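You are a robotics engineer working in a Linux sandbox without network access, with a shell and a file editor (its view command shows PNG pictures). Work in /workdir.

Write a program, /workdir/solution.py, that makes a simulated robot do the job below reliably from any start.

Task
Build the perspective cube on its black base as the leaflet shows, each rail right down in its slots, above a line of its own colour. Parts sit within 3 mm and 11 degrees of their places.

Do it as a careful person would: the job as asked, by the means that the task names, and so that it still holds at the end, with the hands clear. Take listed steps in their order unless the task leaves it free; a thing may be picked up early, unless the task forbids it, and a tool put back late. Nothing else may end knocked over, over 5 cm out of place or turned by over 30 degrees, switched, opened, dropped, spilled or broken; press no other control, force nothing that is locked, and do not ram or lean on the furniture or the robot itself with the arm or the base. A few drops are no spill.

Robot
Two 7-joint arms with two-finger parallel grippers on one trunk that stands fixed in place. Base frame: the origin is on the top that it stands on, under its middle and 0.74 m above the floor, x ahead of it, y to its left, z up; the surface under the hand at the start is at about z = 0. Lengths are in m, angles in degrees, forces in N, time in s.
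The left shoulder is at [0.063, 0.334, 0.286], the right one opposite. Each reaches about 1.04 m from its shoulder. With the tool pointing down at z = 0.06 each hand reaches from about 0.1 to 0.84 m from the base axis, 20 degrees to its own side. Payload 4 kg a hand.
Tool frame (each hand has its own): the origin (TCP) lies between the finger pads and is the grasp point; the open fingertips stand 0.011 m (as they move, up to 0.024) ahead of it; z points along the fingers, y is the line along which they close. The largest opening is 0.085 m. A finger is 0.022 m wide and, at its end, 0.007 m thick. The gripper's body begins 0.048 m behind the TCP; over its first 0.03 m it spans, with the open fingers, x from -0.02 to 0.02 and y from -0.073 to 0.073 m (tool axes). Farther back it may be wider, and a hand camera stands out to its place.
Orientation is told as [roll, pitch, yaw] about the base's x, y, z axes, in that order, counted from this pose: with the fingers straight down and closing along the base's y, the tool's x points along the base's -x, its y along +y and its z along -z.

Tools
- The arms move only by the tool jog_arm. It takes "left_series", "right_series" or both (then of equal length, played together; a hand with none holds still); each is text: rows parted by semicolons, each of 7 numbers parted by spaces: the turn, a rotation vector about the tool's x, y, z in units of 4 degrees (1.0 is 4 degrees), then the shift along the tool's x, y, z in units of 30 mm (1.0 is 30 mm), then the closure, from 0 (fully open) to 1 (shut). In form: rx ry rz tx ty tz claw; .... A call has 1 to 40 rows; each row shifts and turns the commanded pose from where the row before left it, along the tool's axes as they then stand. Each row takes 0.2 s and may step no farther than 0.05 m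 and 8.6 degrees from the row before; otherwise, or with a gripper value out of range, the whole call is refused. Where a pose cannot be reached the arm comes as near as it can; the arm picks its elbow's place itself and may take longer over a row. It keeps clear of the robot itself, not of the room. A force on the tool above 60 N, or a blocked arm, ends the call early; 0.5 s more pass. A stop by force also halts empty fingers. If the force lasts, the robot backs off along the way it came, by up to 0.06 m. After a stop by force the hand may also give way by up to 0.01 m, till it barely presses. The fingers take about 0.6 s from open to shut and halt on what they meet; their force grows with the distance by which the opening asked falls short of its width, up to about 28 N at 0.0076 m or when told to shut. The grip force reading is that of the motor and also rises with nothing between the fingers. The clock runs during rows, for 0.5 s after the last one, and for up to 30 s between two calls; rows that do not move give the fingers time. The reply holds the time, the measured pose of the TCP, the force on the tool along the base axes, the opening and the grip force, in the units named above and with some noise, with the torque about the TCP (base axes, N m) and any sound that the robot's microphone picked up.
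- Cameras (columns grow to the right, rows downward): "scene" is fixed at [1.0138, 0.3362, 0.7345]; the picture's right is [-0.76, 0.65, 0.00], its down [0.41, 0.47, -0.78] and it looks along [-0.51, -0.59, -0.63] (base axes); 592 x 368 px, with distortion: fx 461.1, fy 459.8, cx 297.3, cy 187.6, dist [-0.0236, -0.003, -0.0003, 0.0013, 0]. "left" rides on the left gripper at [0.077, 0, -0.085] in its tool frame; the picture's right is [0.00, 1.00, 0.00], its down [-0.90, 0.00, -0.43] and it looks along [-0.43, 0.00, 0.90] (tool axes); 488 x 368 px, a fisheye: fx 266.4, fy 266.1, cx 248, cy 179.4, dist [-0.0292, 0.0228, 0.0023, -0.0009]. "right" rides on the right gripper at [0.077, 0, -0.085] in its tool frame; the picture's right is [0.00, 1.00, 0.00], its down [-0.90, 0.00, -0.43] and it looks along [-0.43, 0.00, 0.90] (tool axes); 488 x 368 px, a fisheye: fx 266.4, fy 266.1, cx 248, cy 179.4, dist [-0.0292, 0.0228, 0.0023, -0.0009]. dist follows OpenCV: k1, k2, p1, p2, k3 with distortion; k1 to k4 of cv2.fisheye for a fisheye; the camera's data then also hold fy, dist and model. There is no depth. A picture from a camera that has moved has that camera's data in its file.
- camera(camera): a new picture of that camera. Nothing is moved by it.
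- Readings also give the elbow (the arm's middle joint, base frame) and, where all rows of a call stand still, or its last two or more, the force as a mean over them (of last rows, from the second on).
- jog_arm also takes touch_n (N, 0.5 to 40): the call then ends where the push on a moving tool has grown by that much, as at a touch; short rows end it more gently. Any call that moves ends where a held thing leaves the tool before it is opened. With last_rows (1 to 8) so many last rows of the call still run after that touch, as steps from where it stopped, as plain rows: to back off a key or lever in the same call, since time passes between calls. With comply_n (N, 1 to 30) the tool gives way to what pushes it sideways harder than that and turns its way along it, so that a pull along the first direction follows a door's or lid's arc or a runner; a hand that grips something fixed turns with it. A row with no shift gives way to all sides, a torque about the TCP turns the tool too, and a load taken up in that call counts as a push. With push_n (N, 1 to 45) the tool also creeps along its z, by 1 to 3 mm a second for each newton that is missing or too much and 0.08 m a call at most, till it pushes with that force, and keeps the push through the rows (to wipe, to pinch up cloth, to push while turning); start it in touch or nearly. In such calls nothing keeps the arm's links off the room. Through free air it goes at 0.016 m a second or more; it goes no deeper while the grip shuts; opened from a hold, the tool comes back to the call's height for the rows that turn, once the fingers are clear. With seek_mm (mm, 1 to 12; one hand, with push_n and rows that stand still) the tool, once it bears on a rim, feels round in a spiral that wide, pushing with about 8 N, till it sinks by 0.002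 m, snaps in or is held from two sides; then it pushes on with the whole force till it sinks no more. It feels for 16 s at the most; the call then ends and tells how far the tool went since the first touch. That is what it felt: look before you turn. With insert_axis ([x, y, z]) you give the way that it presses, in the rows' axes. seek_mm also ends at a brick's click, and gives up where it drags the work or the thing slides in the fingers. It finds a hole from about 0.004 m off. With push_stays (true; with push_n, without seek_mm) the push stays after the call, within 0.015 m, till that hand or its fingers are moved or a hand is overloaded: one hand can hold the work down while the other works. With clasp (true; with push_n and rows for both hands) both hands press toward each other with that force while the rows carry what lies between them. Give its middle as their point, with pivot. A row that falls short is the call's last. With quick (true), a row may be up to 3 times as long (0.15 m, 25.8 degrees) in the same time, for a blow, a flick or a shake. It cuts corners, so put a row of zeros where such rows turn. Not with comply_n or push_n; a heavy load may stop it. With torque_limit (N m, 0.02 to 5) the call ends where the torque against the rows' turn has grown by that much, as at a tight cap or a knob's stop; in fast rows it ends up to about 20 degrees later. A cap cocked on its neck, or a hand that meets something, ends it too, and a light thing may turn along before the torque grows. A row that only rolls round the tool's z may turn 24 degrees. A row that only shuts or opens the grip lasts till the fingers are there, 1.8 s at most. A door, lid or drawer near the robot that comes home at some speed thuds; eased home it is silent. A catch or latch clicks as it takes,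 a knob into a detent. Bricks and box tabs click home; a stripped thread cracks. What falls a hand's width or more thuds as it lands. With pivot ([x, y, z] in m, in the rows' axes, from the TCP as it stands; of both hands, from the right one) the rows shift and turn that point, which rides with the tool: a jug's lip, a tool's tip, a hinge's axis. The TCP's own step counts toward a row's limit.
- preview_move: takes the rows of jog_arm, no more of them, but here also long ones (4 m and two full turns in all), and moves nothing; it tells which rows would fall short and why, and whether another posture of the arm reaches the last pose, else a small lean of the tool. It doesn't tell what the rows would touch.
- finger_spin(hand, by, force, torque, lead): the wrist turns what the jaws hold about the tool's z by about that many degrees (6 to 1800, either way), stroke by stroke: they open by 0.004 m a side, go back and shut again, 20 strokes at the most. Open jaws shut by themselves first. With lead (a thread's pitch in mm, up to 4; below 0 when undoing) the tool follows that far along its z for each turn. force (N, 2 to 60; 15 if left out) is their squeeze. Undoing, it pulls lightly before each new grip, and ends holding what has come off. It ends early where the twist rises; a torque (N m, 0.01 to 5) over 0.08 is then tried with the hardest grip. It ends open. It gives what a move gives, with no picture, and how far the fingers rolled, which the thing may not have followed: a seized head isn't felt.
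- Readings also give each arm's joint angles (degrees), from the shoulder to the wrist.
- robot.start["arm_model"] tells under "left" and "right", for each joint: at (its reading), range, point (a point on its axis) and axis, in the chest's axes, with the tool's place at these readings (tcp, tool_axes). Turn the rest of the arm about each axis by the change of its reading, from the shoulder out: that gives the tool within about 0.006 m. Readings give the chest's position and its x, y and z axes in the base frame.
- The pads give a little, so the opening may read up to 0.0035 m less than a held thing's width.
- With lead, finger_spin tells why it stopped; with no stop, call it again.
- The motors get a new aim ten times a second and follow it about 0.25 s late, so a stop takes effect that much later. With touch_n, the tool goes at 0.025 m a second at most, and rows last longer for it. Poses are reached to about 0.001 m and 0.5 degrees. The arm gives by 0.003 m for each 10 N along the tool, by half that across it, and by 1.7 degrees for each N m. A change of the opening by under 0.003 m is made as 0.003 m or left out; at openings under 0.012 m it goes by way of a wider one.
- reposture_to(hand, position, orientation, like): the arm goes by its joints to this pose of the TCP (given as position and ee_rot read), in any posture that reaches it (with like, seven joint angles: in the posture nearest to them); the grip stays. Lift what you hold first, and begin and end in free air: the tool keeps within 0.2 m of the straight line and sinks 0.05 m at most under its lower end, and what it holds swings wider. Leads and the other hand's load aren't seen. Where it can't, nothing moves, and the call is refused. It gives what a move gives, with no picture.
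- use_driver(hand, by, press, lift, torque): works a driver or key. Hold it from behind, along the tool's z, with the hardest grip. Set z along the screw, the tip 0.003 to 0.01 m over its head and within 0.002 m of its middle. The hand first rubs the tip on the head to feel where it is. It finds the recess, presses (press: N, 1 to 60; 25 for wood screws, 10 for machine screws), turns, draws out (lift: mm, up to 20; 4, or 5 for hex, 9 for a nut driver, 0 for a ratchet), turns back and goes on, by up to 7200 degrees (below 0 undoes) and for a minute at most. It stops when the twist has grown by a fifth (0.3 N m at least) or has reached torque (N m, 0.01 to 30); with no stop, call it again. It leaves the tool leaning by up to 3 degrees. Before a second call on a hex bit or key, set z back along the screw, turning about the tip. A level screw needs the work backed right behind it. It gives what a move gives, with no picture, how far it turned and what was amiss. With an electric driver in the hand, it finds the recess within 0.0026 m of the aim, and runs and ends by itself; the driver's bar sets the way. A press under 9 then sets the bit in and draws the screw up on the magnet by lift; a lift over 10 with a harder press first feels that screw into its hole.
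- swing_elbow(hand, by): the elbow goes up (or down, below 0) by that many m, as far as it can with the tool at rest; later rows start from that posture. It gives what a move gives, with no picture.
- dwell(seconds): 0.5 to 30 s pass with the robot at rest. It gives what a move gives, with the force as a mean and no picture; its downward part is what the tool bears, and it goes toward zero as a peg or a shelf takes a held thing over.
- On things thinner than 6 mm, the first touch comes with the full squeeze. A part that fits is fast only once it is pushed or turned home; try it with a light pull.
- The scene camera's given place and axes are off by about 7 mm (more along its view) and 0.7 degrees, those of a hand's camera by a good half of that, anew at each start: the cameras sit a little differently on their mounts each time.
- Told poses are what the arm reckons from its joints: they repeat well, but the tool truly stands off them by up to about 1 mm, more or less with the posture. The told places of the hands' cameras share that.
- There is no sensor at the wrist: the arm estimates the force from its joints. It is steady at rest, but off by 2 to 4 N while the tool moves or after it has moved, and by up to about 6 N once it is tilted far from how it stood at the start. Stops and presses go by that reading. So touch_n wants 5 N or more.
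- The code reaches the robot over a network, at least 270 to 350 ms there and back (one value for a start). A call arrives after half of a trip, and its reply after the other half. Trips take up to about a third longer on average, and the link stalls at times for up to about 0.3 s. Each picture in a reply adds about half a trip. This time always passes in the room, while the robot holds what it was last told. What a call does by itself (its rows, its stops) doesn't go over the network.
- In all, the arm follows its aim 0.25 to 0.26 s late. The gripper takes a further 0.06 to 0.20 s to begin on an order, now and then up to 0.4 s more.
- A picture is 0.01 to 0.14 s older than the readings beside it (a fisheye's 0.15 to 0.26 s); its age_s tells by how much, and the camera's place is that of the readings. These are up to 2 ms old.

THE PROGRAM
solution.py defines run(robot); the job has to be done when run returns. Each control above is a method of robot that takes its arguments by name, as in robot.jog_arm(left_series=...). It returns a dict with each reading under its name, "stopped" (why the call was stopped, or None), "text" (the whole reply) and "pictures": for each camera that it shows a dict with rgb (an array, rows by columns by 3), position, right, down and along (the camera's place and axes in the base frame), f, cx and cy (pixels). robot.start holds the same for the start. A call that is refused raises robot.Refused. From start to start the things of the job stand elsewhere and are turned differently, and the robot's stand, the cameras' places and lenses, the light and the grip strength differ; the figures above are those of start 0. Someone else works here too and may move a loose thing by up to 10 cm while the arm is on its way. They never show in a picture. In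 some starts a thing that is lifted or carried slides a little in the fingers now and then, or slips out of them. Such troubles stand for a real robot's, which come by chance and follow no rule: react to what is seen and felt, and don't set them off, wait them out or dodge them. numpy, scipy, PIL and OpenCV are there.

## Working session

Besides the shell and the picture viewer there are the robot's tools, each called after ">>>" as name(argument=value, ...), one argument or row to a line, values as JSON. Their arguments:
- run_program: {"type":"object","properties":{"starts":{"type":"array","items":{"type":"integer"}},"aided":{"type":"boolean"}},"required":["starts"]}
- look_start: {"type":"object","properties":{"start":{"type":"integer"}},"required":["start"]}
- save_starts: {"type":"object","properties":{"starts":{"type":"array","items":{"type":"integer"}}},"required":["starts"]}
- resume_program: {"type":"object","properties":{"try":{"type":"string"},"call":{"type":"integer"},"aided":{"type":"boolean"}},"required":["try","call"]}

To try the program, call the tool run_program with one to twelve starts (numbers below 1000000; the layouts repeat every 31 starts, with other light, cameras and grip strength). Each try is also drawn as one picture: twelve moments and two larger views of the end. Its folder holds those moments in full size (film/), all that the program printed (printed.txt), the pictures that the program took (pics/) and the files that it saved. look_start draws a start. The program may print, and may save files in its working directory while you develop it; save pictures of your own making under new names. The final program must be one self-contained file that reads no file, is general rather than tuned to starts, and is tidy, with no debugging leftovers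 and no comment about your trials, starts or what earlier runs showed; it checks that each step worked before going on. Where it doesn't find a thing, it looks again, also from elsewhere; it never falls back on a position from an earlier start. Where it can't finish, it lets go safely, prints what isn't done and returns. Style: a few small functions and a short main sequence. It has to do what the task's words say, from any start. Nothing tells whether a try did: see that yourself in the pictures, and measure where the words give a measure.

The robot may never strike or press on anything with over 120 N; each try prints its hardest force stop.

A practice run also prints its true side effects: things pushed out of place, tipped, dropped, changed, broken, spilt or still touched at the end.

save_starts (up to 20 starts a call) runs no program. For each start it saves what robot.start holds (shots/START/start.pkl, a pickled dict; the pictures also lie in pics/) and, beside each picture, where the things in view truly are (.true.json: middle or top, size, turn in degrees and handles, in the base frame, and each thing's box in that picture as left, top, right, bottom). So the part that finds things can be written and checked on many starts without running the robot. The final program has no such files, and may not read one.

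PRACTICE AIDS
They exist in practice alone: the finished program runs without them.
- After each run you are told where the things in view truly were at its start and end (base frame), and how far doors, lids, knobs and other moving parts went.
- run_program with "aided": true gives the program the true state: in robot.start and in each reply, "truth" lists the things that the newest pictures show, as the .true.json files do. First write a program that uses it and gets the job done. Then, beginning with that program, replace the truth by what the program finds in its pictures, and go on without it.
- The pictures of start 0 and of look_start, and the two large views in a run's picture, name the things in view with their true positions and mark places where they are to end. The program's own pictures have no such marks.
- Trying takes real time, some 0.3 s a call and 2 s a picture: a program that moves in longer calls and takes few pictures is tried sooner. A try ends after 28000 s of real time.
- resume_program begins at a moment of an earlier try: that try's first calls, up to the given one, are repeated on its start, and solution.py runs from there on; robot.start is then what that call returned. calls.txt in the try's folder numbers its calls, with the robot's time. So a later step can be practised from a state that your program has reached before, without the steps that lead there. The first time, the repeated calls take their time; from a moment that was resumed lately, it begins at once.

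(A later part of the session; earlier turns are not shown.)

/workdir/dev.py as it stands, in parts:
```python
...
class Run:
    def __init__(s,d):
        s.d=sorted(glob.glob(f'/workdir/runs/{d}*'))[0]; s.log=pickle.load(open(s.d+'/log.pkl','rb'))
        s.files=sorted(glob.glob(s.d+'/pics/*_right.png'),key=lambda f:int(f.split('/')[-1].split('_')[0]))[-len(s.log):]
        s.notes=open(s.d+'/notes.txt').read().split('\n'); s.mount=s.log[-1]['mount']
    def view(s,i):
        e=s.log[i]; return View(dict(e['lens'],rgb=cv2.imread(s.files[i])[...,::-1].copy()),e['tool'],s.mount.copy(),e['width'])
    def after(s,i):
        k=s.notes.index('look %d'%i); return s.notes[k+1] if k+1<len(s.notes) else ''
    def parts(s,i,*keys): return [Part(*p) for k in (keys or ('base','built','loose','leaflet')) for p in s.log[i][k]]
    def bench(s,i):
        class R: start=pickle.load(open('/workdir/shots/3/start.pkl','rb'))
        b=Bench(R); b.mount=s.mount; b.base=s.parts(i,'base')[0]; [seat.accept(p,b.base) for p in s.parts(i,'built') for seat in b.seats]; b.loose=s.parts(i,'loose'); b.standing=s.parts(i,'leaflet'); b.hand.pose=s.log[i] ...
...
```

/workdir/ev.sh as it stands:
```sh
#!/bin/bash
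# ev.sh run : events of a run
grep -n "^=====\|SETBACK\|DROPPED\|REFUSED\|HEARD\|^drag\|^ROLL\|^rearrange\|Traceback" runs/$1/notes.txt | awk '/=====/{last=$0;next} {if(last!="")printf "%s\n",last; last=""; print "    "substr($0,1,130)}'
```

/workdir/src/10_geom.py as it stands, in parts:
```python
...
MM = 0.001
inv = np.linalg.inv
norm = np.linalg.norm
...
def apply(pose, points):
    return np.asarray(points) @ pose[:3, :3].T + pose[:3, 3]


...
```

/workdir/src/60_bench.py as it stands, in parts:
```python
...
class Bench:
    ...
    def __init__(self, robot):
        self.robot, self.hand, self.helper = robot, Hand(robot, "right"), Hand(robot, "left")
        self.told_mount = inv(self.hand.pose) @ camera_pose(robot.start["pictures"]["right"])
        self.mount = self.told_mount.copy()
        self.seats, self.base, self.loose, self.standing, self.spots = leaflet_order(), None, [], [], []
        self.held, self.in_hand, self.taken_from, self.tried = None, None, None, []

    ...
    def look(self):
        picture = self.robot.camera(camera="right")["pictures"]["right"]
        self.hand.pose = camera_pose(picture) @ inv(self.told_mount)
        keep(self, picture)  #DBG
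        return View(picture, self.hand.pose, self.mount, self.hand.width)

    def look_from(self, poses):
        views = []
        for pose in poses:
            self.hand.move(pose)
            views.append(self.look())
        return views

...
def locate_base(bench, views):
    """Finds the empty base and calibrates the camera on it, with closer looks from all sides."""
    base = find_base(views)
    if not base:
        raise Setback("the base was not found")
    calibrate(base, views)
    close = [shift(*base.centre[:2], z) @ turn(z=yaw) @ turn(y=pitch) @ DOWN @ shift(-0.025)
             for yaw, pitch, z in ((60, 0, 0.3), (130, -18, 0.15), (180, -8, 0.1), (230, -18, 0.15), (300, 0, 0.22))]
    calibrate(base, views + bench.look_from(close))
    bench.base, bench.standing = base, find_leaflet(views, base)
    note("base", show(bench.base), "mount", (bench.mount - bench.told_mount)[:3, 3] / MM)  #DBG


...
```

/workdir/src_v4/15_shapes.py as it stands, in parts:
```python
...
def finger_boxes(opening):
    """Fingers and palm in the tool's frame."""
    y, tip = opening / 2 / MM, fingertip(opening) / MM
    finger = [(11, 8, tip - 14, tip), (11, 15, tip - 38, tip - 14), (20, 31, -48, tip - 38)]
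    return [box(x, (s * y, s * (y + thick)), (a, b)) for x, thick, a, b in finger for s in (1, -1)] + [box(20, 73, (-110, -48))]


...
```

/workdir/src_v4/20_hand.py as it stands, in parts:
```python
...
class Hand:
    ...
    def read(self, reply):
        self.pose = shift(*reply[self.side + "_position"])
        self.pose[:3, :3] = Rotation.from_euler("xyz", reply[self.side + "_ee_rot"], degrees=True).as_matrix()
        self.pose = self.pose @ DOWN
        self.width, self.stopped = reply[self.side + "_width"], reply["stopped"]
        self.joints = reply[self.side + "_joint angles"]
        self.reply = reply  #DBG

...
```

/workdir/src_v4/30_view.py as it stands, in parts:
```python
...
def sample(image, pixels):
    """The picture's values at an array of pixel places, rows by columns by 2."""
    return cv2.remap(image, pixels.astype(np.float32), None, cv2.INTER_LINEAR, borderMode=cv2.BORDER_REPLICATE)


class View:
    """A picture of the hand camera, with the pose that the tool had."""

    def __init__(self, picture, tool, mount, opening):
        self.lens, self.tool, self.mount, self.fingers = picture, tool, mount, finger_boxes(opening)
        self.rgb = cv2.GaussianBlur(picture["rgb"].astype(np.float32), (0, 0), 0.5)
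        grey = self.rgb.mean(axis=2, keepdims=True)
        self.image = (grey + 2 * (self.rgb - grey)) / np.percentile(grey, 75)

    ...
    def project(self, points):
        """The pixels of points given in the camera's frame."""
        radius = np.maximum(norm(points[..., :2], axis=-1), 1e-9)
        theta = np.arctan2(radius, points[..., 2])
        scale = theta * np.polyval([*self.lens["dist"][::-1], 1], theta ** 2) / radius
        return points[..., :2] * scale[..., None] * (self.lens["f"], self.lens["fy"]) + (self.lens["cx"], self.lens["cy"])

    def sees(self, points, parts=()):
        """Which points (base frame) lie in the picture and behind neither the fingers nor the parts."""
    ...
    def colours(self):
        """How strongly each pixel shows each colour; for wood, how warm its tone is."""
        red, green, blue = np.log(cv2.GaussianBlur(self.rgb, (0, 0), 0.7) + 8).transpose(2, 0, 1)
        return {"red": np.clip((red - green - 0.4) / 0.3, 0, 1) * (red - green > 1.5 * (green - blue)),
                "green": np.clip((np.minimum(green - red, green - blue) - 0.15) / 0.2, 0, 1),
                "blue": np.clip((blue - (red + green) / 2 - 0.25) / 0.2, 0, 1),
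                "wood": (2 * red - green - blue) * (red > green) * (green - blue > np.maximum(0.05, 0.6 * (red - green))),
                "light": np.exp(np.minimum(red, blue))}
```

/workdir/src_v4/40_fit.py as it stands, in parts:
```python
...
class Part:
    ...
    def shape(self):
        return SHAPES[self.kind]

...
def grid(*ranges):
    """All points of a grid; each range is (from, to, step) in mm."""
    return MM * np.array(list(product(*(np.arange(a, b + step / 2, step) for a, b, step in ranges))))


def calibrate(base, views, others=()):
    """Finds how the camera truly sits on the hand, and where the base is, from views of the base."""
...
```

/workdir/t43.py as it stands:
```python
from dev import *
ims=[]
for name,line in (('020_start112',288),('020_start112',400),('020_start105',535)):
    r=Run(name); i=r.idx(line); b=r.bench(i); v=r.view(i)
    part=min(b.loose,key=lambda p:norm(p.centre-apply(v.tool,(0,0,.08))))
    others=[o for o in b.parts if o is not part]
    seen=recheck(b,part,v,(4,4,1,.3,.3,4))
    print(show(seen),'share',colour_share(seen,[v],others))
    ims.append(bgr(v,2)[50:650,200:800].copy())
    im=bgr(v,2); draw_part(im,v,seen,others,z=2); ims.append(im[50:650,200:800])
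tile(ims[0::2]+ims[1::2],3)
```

View /workdir/v/a.png

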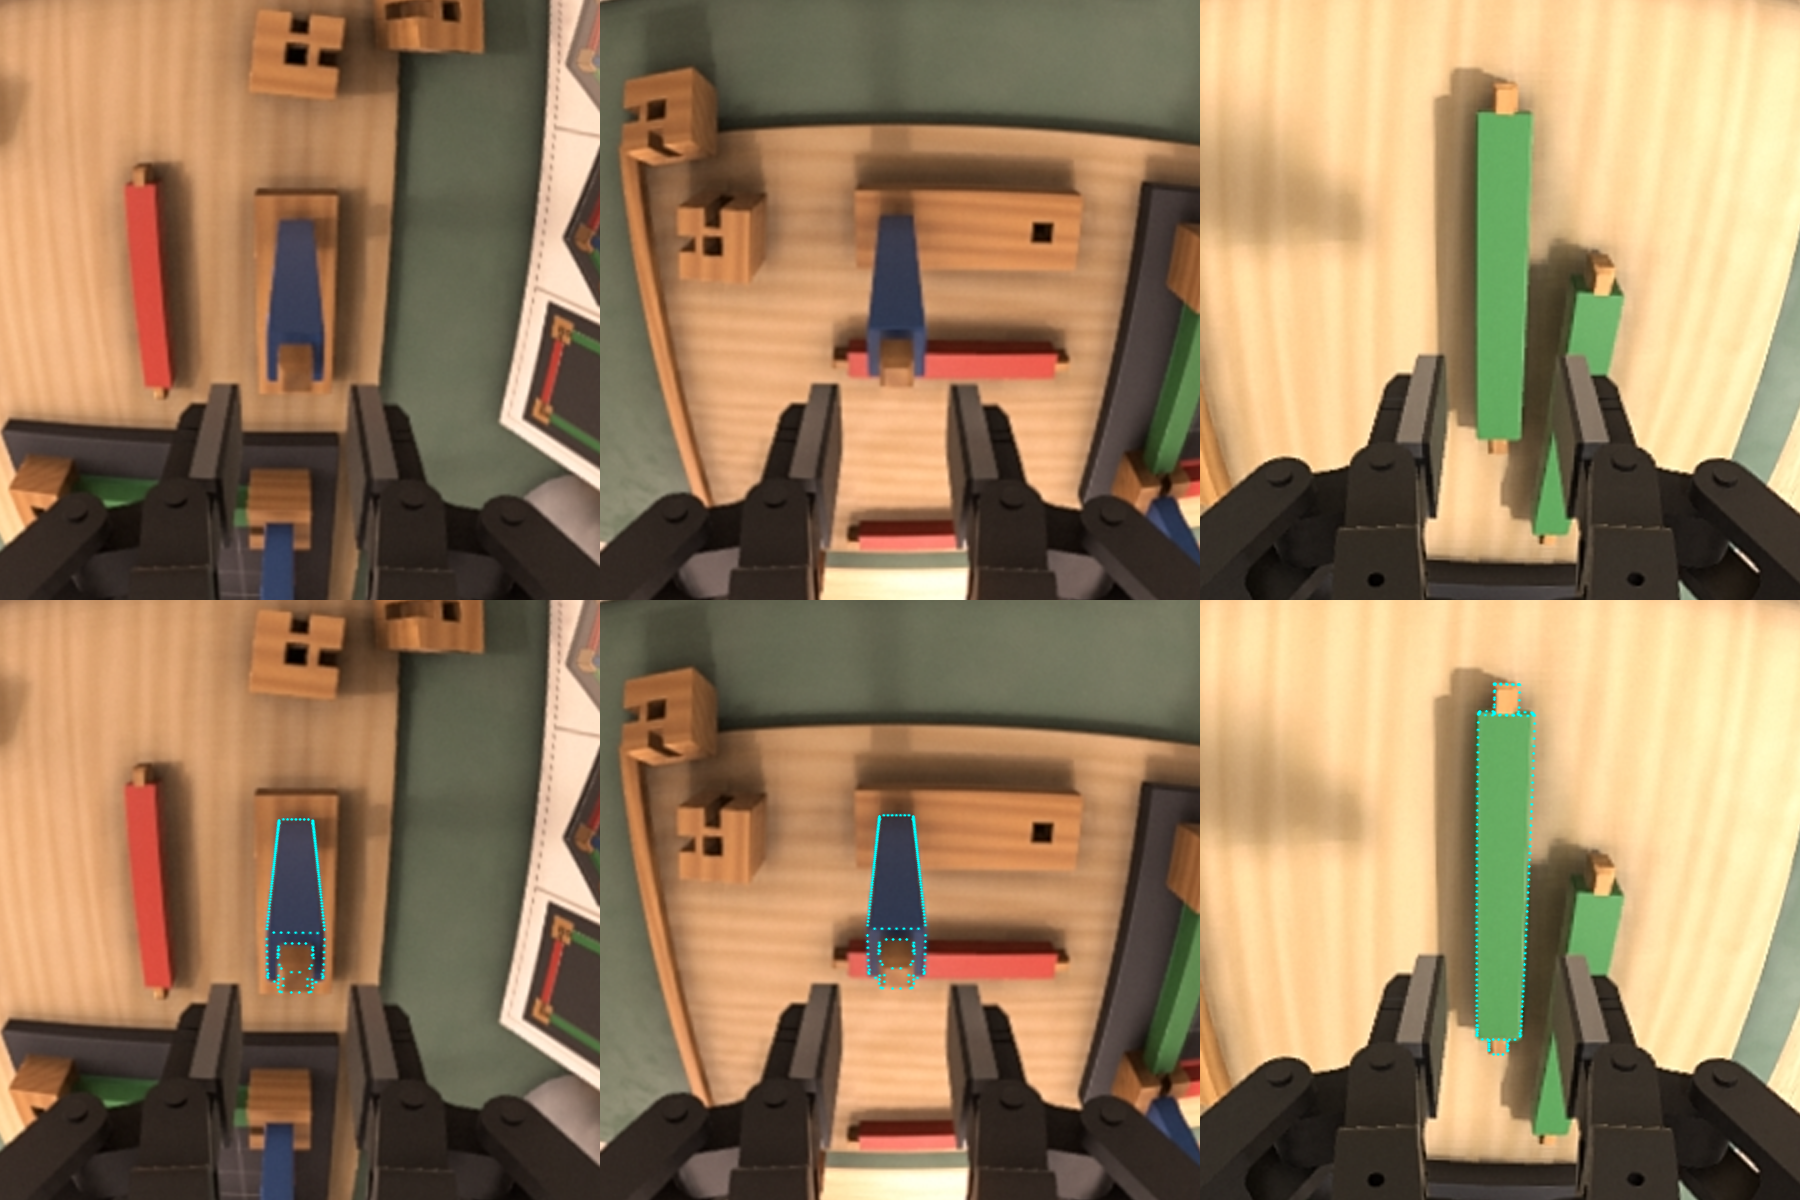

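```bash
cd /workdir && cat > t44.py <<'E'
from dev import *
def lg(v): return np.log(cv2.GaussianBlur(v.rgb,(0,0),.7)+8)
def vals(v,pts,others):
    ok=v.sees(pts,others)
    return sample(lg(v),v.project(apply(inv(v.camera),pts))[None])[0][ok]
for d in sorted(glob.glob('runs/01[678]*')+glob.glob('runs/020*')):
    try: r=Run(d[5:]+'')
    except Exception as e: print(d,e); continue
    if len(r.files)<len(r.log): continue
    B=[];G=[];Rd=[];base=[];close=[];pads=[]
    first=[i for i,e in enumerate(r.log) if e['loose']]
    if not first: continue
    P=r.parts(first[0])
    for i in range(min(10,len(r.log))):
        v=r.view(i)
        for p in P:
            if p.kind in('blue','green','red'):
                line=apply(p.pose,np.outer(np.linspace(-.05,.05,8),p.shape.half==p.shape.half.max()))
                {'blue':B,'green':G,'red':Rd}[p.kind]+=list(vals(v,line,[o for o in P if o is not p]))
            if p.kind=='base': base+=list(vals(v,apply(p.pose,grid((-51,51,34),(-51,51,34),(0,0,1))+(.008,.008,0)),[]))
    for i in range(len(r.log)):
        if r.after(i).startswith('pick blue'):
            v=r.view(i); Q=r.parts(i); p=min([q for q in Q if q.kind=='blue'],key=lambda p:norm(p.centre-apply(v.tool,(0,0,.1))))
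            x=vals(v,apply(p.pose,np.outer(np.linspace(-.05,.05,8),(0,0,1))),[])
            if len(x): close.append(np.median(x[:,2]-x[:,:2].mean(1)))
    B,G,Rd,base=map(np.array,(B,G,Rd,base)); bl=lambda x:x[:,2]-x[:,:2].mean(1); gr=lambda x:np.minimum(x[:,1]-x[:,0],x[:,1]-x[:,2])
    pc=lambda x,*q:np.percentile(x,q)
    print(d[5:].ljust(13),'blue',pc(bl(B),15,50),'close',np.array(sorted(close)[:2]),'base',pc(bl(base),50,90),'green',pc(gr(G),15,50),'red',pc(Rd[:,0]-Rd[:,1],15,50))
E
OMP_NUM_THREADS=1 python3 t44.py
```

```text
016_start12   blue [0.4  0.56] close [0.33 0.39] base [0.02 0.03] green [0.41 0.5 ] red [0.8  0.91]
016_start26   blue [0.48 0.58] close [0.39 0.44] base [0.03 0.04] green [0.28 0.4 ] red [0.79 0.9 ]
016_start7    blue [0.48 0.68] close [-0.03 -0.02] base [0.06 0.06] green [0.37 0.46] red [0.85 0.92]
017_start4    blue [0.5  0.61] close [] base [-0.    0.01] green [0.33 0.46] red [0.84 0.95]
018_start1    blue [0.46 0.57] close [0.45 0.52] base [-0.02 -0.02] green [0.34 0.47] red [0.84 0.95]
018_start10   blue [0.58 0.7 ] close [0.49 0.5 ] base [0.14 0.15] green [0.39 0.47] red [0.77 0.84]
018_start19   blue [0.43 0.57] close [0.37 0.4 ] base [-0.02 -0.02] green [0.31 0.45] red [0.82 0.95]
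018_start38   blue [0.51 0.63] close [0.4  0.42] base [-0.02 -0.  ] green [0.39 0.47] red [0.82 0.88]
020_start104  blue [0.45 0.58] close [0.35 0.53] base [-0.02 -0.01] green [0.33 0.46] red [0.88 0.98]
020_start105  blue [0.37 0.51] close [0.29 0.47] base [-0.05 -0.04] green [0.33 0.45] red [0.82 0.95]
020_start106  blue [0.61 0.68] close [0.5  0.63] base [0.1  0.11] green [0.24 0.36] red [0.74 0.85]
020_start107  blue [0.47 0.61] close [0.38 0.57] base [0.03 0.03] green [0.33 0.44] red [0.78 0.9 ]
020_start108  blue [0.45 0.57] close [0.35 0.37] base [-0.03 -0.02] green [0.39 0.47] red [0.85 0.91]
020_start109  blue [0.55 0.67] close [0.41 0.49] base [0.03 0.04] green [0.37 0.46] red [0.86 0.94]
020_start110  blue [0.52 0.6 ] close [0.36 0.39] base [0.01 0.02] green [0.39 0.47] red [0.81 0.88]
020_start111  blue [0.49 0.63] close [0.46 0.54] base [0.03 0.04] green [0.45 0.55] red [0.8 0.9]
020_start112  blue [0.36 0.48] close [0.26 0.28] base [-0.11 -0.1 ] green [0.2  0.36] red [0.89 1.01]
020_start113  blue [0.5  0.56] close [0.37 0.39] base [0.   0.01] green [0.3  0.44] red [0.8  0.89]
020_start114  blue [0.5 0.6] close [0.31 0.45] base [0.03 0.05] green [0.41 0.5 ] red [0.83 0.9 ]
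020_start115  blue [0.69 0.78] close [0.54 0.6 ] base [0.17 0.18] green [0.31 0.4 ] red [0.67 0.76]
```

```bash
cd /workdir && cat > t44.py <<'E'
from dev import *
gain=np.ones(3)
def lg(v): return np.log(cv2.GaussianBlur(v.rgb,(0,0),.7)*gain+8)
def vals(v,pts,others):
    ok=v.sees(pts,others)
    return sample(lg(v),v.project(apply(inv(v.camera),pts))[None])[0][ok]
for d in sorted(glob.glob('runs/01[68]*')+glob.glob('runs/020*')):
    r=Run(d[5:]+'')
    B=[];G=[];Rd=[];close=[];mat=[];W=[];T=[];gc=[]
    first=[i for i,e in enumerate(r.log) if e['loose']]
    P=r.parts(first[0]); V=[r.view(i) for i in range(10)]
    pts=apply(P[0].pose,grid((-60,60,24),(-60,60,24),(0,0,1)))
    tone=np.median(np.vstack([sample(v.rgb,v.project(apply(inv(v.camera),pts))[None])[0][v.sees(pts)] for v in V]),axis=0)
    gain=tone.mean()/tone
    for v in V:
        for p in P:
            if p.kind in('blue','green','red'):
                line=apply(p.pose,np.outer(np.linspace(-.05,.05,8),p.shape.half==p.shape.half.max()))
                {'blue':B,'green':G,'red':Rd}[p.kind]+=list(vals(v,line,[o for o in P if o is not p]))
            if p.kind=='block': W+=list(vals(v,apply(p.pose,grid((-14,14,28),(-14,14,28),(-10,15,25))),[]))
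        mat+=list(vals(v,P[0].centre+grid((-250,-200,25),(100,500,50),(-27,-27,1)),P))
        T+=list(vals(v,P[0].centre+grid((150,170,20),(-100,100,50),(-18,-18,1)),P))
    for i in range(len(r.log)):
      for kind,out in (('blue',close),('green',gc)):
        if r.after(i).startswith('pick '+kind) or r.after(i).startswith('placed '+kind):
            v=r.view(i); Q=r.parts(i); p=min([q for q in Q if q.kind==kind],key=lambda p:norm(p.centre-apply(v.tool,(0,0,.1))))
            x=vals(v,apply(p.pose,np.outer(np.linspace(-.05,.05,8),p.shape.half==p.shape.half.max())),[])
            if len(x): out.append(np.median(x[:,2]-x[:,:2].mean(1) if kind=='blue' else np.minimum(x[:,1]-x[:,0],x[:,1]-x[:,2])))
    B,G,Rd,mat,W,T=map(np.array,(B,G,Rd,mat,W,T)); bl=lambda x:x[:,2]-x[:,:2].mean(1); gr=lambda x:np.minimum(x[:,1]-x[:,0],x[:,1]-x[:,2]); wd=lambda x:2*x[:,0]-x[:,1]-x[:,2]
    pc=lambda x,*q:np.percentile(x,q)
    print(d[5:].replace('start','').ljust(8),gain,'blue',pc(bl(B),15,50),np.array(sorted(close)[:2]),'green',pc(gr(G),15,50),np.array(sorted(gc)[:1]),'mat',pc(gr(mat),50,90),'red',pc(Rd[:,0]-Rd[:,1],15),'blk r-g',pc(W[:,0]-W[:,1],50,90),'wood',pc(wd(W),15,50),pc(wd(T),50))
E
OMP_NUM_THREADS=1 python3 t44.py
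```

```text
016_12   [1.   1.02 0.98] blue [0.37 0.53] [0.31 0.33] green [0.42 0.51] [0.5] mat [0.15 0.17] red [0.79] blk r-g [0.3  0.36] wood [0.96 1.09] [0.56]
016_26   [1.   1.02 0.98] blue [0.45 0.55] [0.36 0.41] green [0.31 0.45] [0.51] mat [0.16 0.17] red [0.77] blk r-g [0.26 0.31] wood [0.83 0.98] [0.47]
016_7    [1.02 1.03 0.96] blue [0.42 0.62] [-0.08 -0.08] green [0.43 0.52] [0.49] mat [0.17 0.17] red [0.84] blk r-g [0.27 0.32] wood [0.95 1.01] [0.54]
018_1    [0.96 1.03 1.02] blue [0.48 0.59] [0.47 0.49] green [0.4  0.52] [0.52] mat [0.16 0.17] red [0.77] blk r-g [0.26 0.32] wood [0.88 0.98] [0.41]
018_10   [1.09 1.03 0.9 ] blue [0.44 0.56] [0.35 0.36] green [0.46 0.53] [0.47] mat [0.14 0.16] red [0.83] blk r-g [0.29 0.35] wood [0.95 1.05] [0.66]
018_19   [0.96 1.03 1.02] blue [0.45 0.59] [0.39 0.42] green [0.37 0.49] [0.49] mat [0.16 0.17] red [0.76] blk r-g [0.26 0.32] wood [0.87 0.99] [0.41]
018_38   [0.96 1.03 1.01] blue [0.53 0.65] [0.42 0.44] green [0.41 0.49] [0.47] mat [0.15 0.17] red [0.75] blk r-g [0.23 0.28] wood [0.81 0.92] [0.4]
020_104  [0.96 1.03 1.02] blue [0.47 0.61] [0.38 0.39] green [0.38 0.51] [0.49] mat [0.16 0.17] red [0.81] blk r-g [0.27 0.33] wood [0.93 1.02] [0.49]
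020_105  [0.94 1.02 1.04] blue [0.42 0.56] [0.33 0.52] green [0.39 0.5 ] [0.51] mat [0.16 0.17] red [0.74] blk r-g [0.26 0.32] wood [0.85 0.99] [0.32]
020_106  [1.04 1.03 0.93] blue [0.5  0.58] [0.4  0.52] green [0.33 0.46] [0.5] mat [0.16 0.17] red [0.75] blk r-g [0.27 0.3 ] wood [0.88 0.99] [0.54]
020_107  [1.   1.02 0.98] blue [0.44 0.59] [0.35 0.55] green [0.36 0.48] [0.49] mat [0.16 0.17] red [0.76] blk r-g [0.25 0.31] wood [0.85 0.97] [0.4]
020_108  [0.97 1.01 1.02] blue [0.48 0.6 ] [0.38 0.4 ] green [0.41 0.49] [0.46] mat [0.14 0.15] red [0.8] blk r-g [0.26 0.3 ] wood [0.89 0.96] [0.51]
020_109  [0.99 1.03 0.98] blue [0.52 0.63] [0.37 0.46] green [0.42 0.51] [0.48] mat [0.16 0.18] red [0.83] blk r-g [0.26 0.31] wood [0.89 1.  ] [0.5]
020_110  [1.   1.01 0.99] blue [0.51 0.59] [0.35 0.38] green [0.4  0.48] [0.46] mat [0.15 0.17] red [0.81] blk r-g [0.25 0.31] wood [0.89 0.96] [0.43]
020_111  [1.02 1.01 0.97] blue [0.45 0.59] [0.43 0.5 ] green [0.45 0.54] [0.51] mat [0.16 0.17] red [0.81] blk r-g [0.28 0.34] wood [0.96 1.05] [0.54]
020_112  [0.89 1.04 1.09] blue [0.47 0.6 ] [0.37 0.39] green [0.33 0.48] [0.47] mat [0.16 0.16] red [0.74] blk r-g [0.24 0.31] wood [0.8  0.94] [0.26]
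020_113  [0.98 1.02 1.  ] blue [0.5  0.56] [0.38 0.39] green [0.32 0.46] [0.47] mat [0.15 0.16] red [0.77] blk r-g [0.27 0.3 ] wood [0.88 0.99] [0.52]
020_114  [1.   1.03 0.97] blue [0.46 0.56] [0.27 0.38] green [0.44 0.53] [0.48] mat [0.14 0.16] red [0.8] blk r-g [0.26 0.31] wood [0.85 0.98] [0.42]
020_115  [1.16 0.99 0.89] blue [0.52 0.61] [0.36 0.42] green [0.4 0.5] [0.49] mat [0.16 0.17] red [0.82] blk r-g [0.29 0.32] wood [0.98 1.04] [0.58]
```

```bash
cd /workdir && python3 - <<'E'
p='src/30_view.py'; s=open(p).read()
s=s.replace('''    def __init__(self, picture, tool, mount, opening):
        self.lens, self.tool, self.mount, self.fingers = picture, tool, mount, finger_boxes(opening)
''','''    def __init__(self, picture, tool, mount, balance, opening):
        self.lens, self.tool, self.mount, self.balance, self.fingers = picture, tool, mount, balance, finger_boxes(opening)
''')
s=s.replace("np.log(cv2.GaussianBlur(self.rgb, (0, 0), 0.7) + 8)","np.log(cv2.GaussianBlur(self.rgb, (0, 0), 0.7) * self.balance + 8)")
s=s.replace("(red + green) / 2 - 0.25) / 0.2","(red + green) / 2 - 0.17) / 0.15")
open(p,'w').write(s)
p='src/40_fit.py'; s=open(p).read()
s+='''

def balance_colours(base, views):
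    """Takes out the colour cast of light and camera, so that the base looks grey."""
    points = apply(base.pose, grid((-60, 60, 24), (-60, 60, 24), (0, 0, 1)))
    tones = [sample(view.rgb, view.project(apply(inv(view.camera), points))[None])[0][view.sees(points)] for view in views]
    tone = np.median(np.vstack(tones), axis=0)
    for view in views:
        view.balance[:] = tone.mean() / tone
        del view.colours
'''
open(p,'w').write(s)
p='src/60_bench.py'; s=open(p).read()
s=s.replace("        self.mount = self.told_mount.copy()\n","        self.mount, self.balance = self.told_mount.copy(), np.ones(3, np.float32)\n")
s=s.replace("View(picture, self.hand.pose, self.mount, self.hand.width)","View(picture, self.hand.pose, self.mount, self.balance, self.hand.width)")
s=s.replace("    calibrate(base, views + bench.look_from(close))\n","    calibrate(base, views + bench.look_from(close))\n    balance_colours(base, views)\n")
s=s.replace('"mount", (bench.mount - bench.told_mount)[:3, 3] / MM)','"mount", (bench.mount - bench.told_mount)[:3, 3] / MM, bench.balance)')
open(p,'w').write(s)
s=open('dev.py').read()
s=s.replace("s.mount=s.log[-1]['mount']\n","s.mount=s.log[-1]['mount']; s.balance=np.ones(3,np.float32)\n        V=[s.view(i) for i in range(10)]; [v.colours for v in V]; balance_colours(s.parts([i for i,e in enumerate(s.log) if e['base']][0],'base')[0],V)\n")
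s=s.replace("s.mount.copy(),e['width'])","s.mount.copy(),s.balance,e['width'])")
open('dev.py','w').write(s)
E
OMP_NUM_THREADS=1 python3 t43.py; sed -n '300,375p' runs/020_start115/notes.txt | grep -v '^again' | cut -c1-170 | head -60
```

```text
blue [ 295.1 -587.4   91.8] yaw -0.3 tilt 0.1 q0.79 share 0.8931943453275241
blue [ 295.3 -587.4   91.7] yaw 0.1 tilt 0.1 q0.81 share 0.9039584673368014
green [457.5 -22.5  16.2] yaw 91.9 tilt 0.1 q0.65 share 1.0
jog 3 {'touch_n': 12} off [ 0.59 -0.12 -0.51] [-0.33 -0.07 -0.07] w 17.9 F [1.4, -0.1, 1.5] J [-26  39 -52 118  45  44  36] None
jog 9 {'touch_n': 12} off [ 0.15  0.49 -4.81] [0.07 0.13 0.13] w 17.9 F [0.9, 0.8, 2.2] J [-24  42 -48 118  47  41  34] stopped in row 9 (right hand): the force on the to
short -1.2
jog 3 {} off [ 0.  0. -0.] [ 0. -0.  0.] w 38.0 F [0.8, 0.5, 1.4] J [-24  42 -48 118  47  41  34] None
jog 6 {} off [-0.31 -0.5   0.1 ] [ 0. -0.  0.] w 38.0 F [0.3, 0.5, 1.3] J [-30  35 -57 115  38  50  42] None
look 46
placed red [ 426.6 -266.4   46.2] yaw -90.8 tilt 0.1 q0.81 moved [-0.09  0.18  0.27] TRUTH err [ 0.6  0.6 -0.8] yaw 0.2 tilt 0
===== bottom red rail 2
chose red [ 384.3 -502.3   16. ] yaw 91.9 tilt 0.0 q0.70 cost 6.4 pitch -10 yaw -91 tips [-14.28   0.    -4.09]
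jog 13 {} off [ 0.32  1.09 -0.4 ] [ 0.2  -0.2   0.15] w 28.1 F [0.1, 1.6, -0.4] J [-55  14 -79  92  14  85  64] None
jog swing J [ 3  2 -6 94  0 83 79] off 0.2 None
jog swing J [-27   3   6  94   0  83 -56] off 0.3 None
jog 14 {} off [ 0.04  0.64 -0.67] [-0.08 -0.1   0.09] w 28.1 F [-0.7, 2.5, 0.8] J [-33  31   7 110 -15  48 -37] None
look 47
pick red [ 383.9 -500.5   16.4] yaw 92.0 tilt 0.2 q0.73 was red [ 384.3 -502.3   16. ] yaw 91.9 tilt 0.0 q0.70 TRUTH err [-1.1  1.5 -1.6] yaw 0.0 tilt 0
jog 4 {} off [ 0.01 -0.09 -0.12] [-0.02  0.12  0.21] w 28.1 F [1.5, 0.5, 1.7] J [-33  32   7 111 -16  46 -37] None
jog 18 {'touch_n': 8} off [ 0.03 -0.29  0.49] [-0.02  0.02  0.21] w 28.1 F [-0.3, 0.1, 2.2] J [-33  38   5 114 -19  36 -35] None
jog 3 {} off [-0.02  0.   -0.1 ] [-0.   0.1  0. ] w 17.9 F [-0.4, 0.1, 2.5] J [-33  38   5 114 -19  36 -35] None
jog 6 {} off [-0.07  0.1  -0.39] [0. 0. 0.] w 17.9 F [0.9, 2.1, 1.7] J [-34  34   5 113 -16  42 -38] None
jog 30 {} off [-0.78 -0.67  0.05] [-0.1  0.1 -0. ] w 17.9 F [2.5, 1.6, 2.6] J [  0  14 -37 139  27  39  30] None
look 48
hold q0.64 (0.64) slid [-0.17  0.73 -0.7 ] [ 0.1  -0.11  0.28] TRUTH err [ 1.2 -0.1 -1.3] yaw 0.3 tilt 0
bearer block [ 257.2 -181.7   47.1] yaw -90.5 tilt 0.0 q0.77 moved [ 1.29  0.83 -0.04] TRUTH err [1.2 0.3 0.1] yaw 0.5 tilt 0
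bearer block [ 255.8 -352.6   47.1] yaw 1.3 tilt 0.0 q0.28 moved [ 1.05  0.31 -0.03] TRUTH err [-0.2 -0.6  0.1] yaw 1.3 tilt 0
jog 6 {} off [-0.71 -0.11 -0.35] [-0.19 -0.11 -0.06] w 17.9 F [-0.8, -0.1, 0.7] J [ 10  21 -36 138  35  42  14] None
jog 5 {'touch_n': 12} off [ 0.49 -0.02 -0.15] [-0.19 -0.11 -0.06] w 17.9 F [1.7, 1.3, 0.5] J [ 12  23 -34 138  37  40  12] None
jog 3 {'touch_n': 12} off [-0.79  0.42  0.09] [ 0.09  0.29 -0.16] w 17.9 F [1.6, -0.5, 1.5] J [ 12  23 -34 138  37  40  12] None
jog 9 {'touch_n': 12} off [-0.1  -0.04 -1.08] [-0.06 -0.71 -0.07] w 17.9 F [2.7, 1.4, 3.7] J [  8  22 -35 140  37  35  16] None
jog 3 {'touch_n': 12} off [ 0.65 -0.43 -0.3 ] [ 0.33  0.29 -0.16] w 17.9 F [1.0, 2.5, 4.9] J [  6  22 -34 141  37  33  16] None
jog 9 {'touch_n': 12} off [ -2.76  -0.71 -15.13] [-0.04  0.39  0.03] w 17.9 F [1.1, -0.6, 0.6] J [  9  24 -31 142  41  30  12] stopped in row 5 (right hand): the force on
short 9.4
jog 6 {} off [-0.16  0.4  -0.36] [ 0.  -0.1 -0. ] w 17.9 F [1.6, 0.5, -0.3] J [  3  18 -38 140  32  37  22] None
jog 7 {} off [-0.04 -0.21 -0.18] [-0.14  0.29  0.03] w 17.9 F [1.2, 0.5, -0.2] J [ -2  15 -40 139  28  39  28] None
look 49
hold q0.72 (0.34) slid [-0.2   0.06 -5.32] [  0.01 -11.9    0.02] TRUTH err [ 0.7 -0.3 -1.8] yaw -0.0 tilt 12
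bearer block [ 256.8 -181.4   47.1] yaw -90.9 tilt 0.0 q0.76 moved [-0.39  0.23 -0.05] TRUTH err [ 0.8 -0.4  0.1] yaw 0.1 tilt 0
bearer block [ 254.2 -353.    47.2] yaw 0.0 tilt 0.0 q0.45 moved [-0.53 -0.08  0.01] TRUTH err [-1.8 -1.   0.2] yaw 0.0 tilt 0
SETBACK the hand has no room as it holds the red part
jog 3 {} off [0.06 0.33 0.3 ] [ 0.   0.2 -0.1] w 85.1 F [0.5, 0.5, -1.1] J [-16   7   0  82   0  91 121] None
jog 31 {} off [ 0.5   1.16 -1.  ] [-0.2   0.12 -0.07] w 17.9 F [0.2, 1.6, -0.2] J [-20  29   7 122  -3  29 -59] None
look 50
hold q0.71 (0.71) slid [-0.13 -0.08 -0.66] [ 0.01 -1.2   0.01] TRUTH err [-0.4  1.1 -0.4] yaw 0.1 tilt 1
bearer base [ 340.6 -266.5   27.2] yaw -0.1 tilt 0.0 q0.46 moved [0.   0.44 0.03] 
jog 6 {} off [0.16 0.   0.09] [-0.11 -0.09  0.25] w 17.9 F [1.7, -1.2, 2.3] J [-22  32   7 121  -3  26 -57] None
jog 5 {'touch_n': 12} off [ 0.06  0.4  -0.12] [-0.11 -0.09  0.25] w 17.9 F [1.0, 0.1, 2.0] J [-22  34   7 122  -3  24 -57] None
jog 6 {'touch_n': 12} off [ 0.11  0.1  -6.72] [ 0.12  0.31 -0.25] w 17.9 F [0.5, 1.8, 2.5] J [-22  35   7 122  -3  22 -56] stopped in row 6 (right hand): the force on the
short 0.7
jog 3 {} off [ 0.  0. -0.] [ 0.  0. -0.] w 38.0 F [0.3, 1.2, 2.4] J [-22  35   7 122  -3  22 -56] None
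jog 6 {} off [ 0.2  -0.19  0.11] [-0.   0.1 -0. ] w 38.0 F [1.5, 1.6, 0.9] J [-20  26   9 119  -2  34 -57] None
look 51
placed red [ 384.  -499.5   15.5] yaw 92.5 tilt 0.8 q0.74 moved [ 0.21  0.45 -1.63] TRUTH err [-1.   1.5 -2.5] yaw 0.5 tilt 0
jog 14 {} off [ 0.25  0.04 -0.  ] [ 0.2 -0.3  0.2] w 38.0 F [1.6, -0.7, 2.5] J [-18   2  13  94  -1  83 -56] None
jog swing J [-68   3   5  94   0  83   1] off 0.4 None
jog 6 {} off [-0.59 -0.66 -0.2 ] [-0.1  0.1 -0.3] w 38.0 F [0.8, -1.2, 0.3] J [-74   6  -1  91   0  84   0] None
jog 3 {} off [ 0.74  0.72 -0.2 ] [0.3 0.  0.2] w 85.1 F [1.0, -0.2, 0.2] J [-74   6  -1  90   0  84   0] None
look 52
jog 8 {} off [-1.21 -0.65  0.3 ] [ 0.1  0.1 -0.1] w 85.1 F [0.3, 2.5, 1.2] J [-54   6 -15  91   1  84  -1] None
look 53
jog 8 {} off [-0.02  0.5  -0.1 ] [-0.  -0.  -0.1] w 85.1 F [1.0, 1.0, 2.5] J [-34   7 -28  90   3  84  -2] None
look 54
```

```bash
cd /workdir && python3 - <<'E'
import glob,collections
C=collections.Counter(); N=collections.Counter()
for f in sorted(glob.glob('runs/020*/notes.txt')+glob.glob('runs/01[168]*/notes.txt')):
    seat=None
    for n,l in enumerate(open(f)):
        if l.startswith('====='): seat=l[6:].strip()
        if l.startswith('short'):
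            v=float(l.split()[1]); N[seat]+=1
            if v>3: C[seat]+=1; print(f[5:-10],n+1,seat,v)
print(sum(N.values()),sum(C.values()))
E
for r in 106 107 109 113; do ./ev.sh 020_start$r | cut -c1-150; done
```

```text
011_start41 455 top green rail 2 13.0
016_start7 683 post 2 5.2
016_start7 1011 post 4 5.5
016_start7 1092 post 4 6.0
016_start7 1173 post 4 3.8
016_start7 1254 post 4 11.5
016_start7 1336 post 4 5.7
016_start7 1416 post 4 5.6
016_start7 1497 post 4 5.9
016_start7 1577 post 4 4.9
016_start7 1658 post 4 5.1
016_start7 1738 post 4 6.4
016_start7 1818 post 4 5.7
018_start10 646 post 4 6.3
020_start106 481 top block 3 3.4
020_start107 428 post 1 3.3
020_start107 436 post 1 16.2
020_start115 330 bottom red rail 2 9.4
020_start115 732 top red rail 2 12.7
020_start115 745 top red rail 2 12.6
472 20
57:===== bottom block 1
    74:SETBACK the block part has slipped out of the fingers
    76:HEARD stopped in row 2 (right hand): the held thing left the tool; the commanded pose is now the measured one
    78:SETBACK the arm did not get there (stopped in row 2 (right hand): the held thing left the tool; the commanded pose is now the m
104:===== bottom block 3
    111:SETBACK the block part is no longer there
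176:===== bottom block 3
    188:HEARD stopped in row 4 (right hand): the held thing left the tool; the commanded pose is now the measured one
    190:SETBACK the arm did not get there (stopped in row 4 (right hand): the held thing left the tool; the commanded pose is now the 
378:===== top block 2
    389:HEARD heard: thud
    390:HEARD stopped in row 13 (right hand): the held thing left the tool; the commanded pose is now the measured one
    392:SETBACK the arm did not get there (stopped in row 13 (right hand): the held thing left the tool; the commanded pose is now the
444:===== top block 2
    455:HEARD heard: thud
    456:HEARD stopped in row 5 (right hand): the held thing left the tool; the commanded pose is now the measured one
    458:SETBACK the arm did not get there (stopped in row 5 (right hand): the held thing left the tool; the commanded pose is now the 
664:===== top red rail 2
    675:HEARD heard: thud
    676:HEARD stopped in row 10 (right hand): the held thing left the tool; the commanded pose is now the measured one
    678:SETBACK the arm did not get there (stopped in row 10 (right hand): the held thing left the tool; the commanded pose is now the
476:===== top green rail 2
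    488:HEARD heard: thud
    489:HEARD stopped in row 10 (right hand): the held thing left the tool; the commanded pose is now the measured one
    491:SETBACK the arm did not get there (stopped in row 10 (right hand): the held thing left the tool; the commanded pose is now the
```

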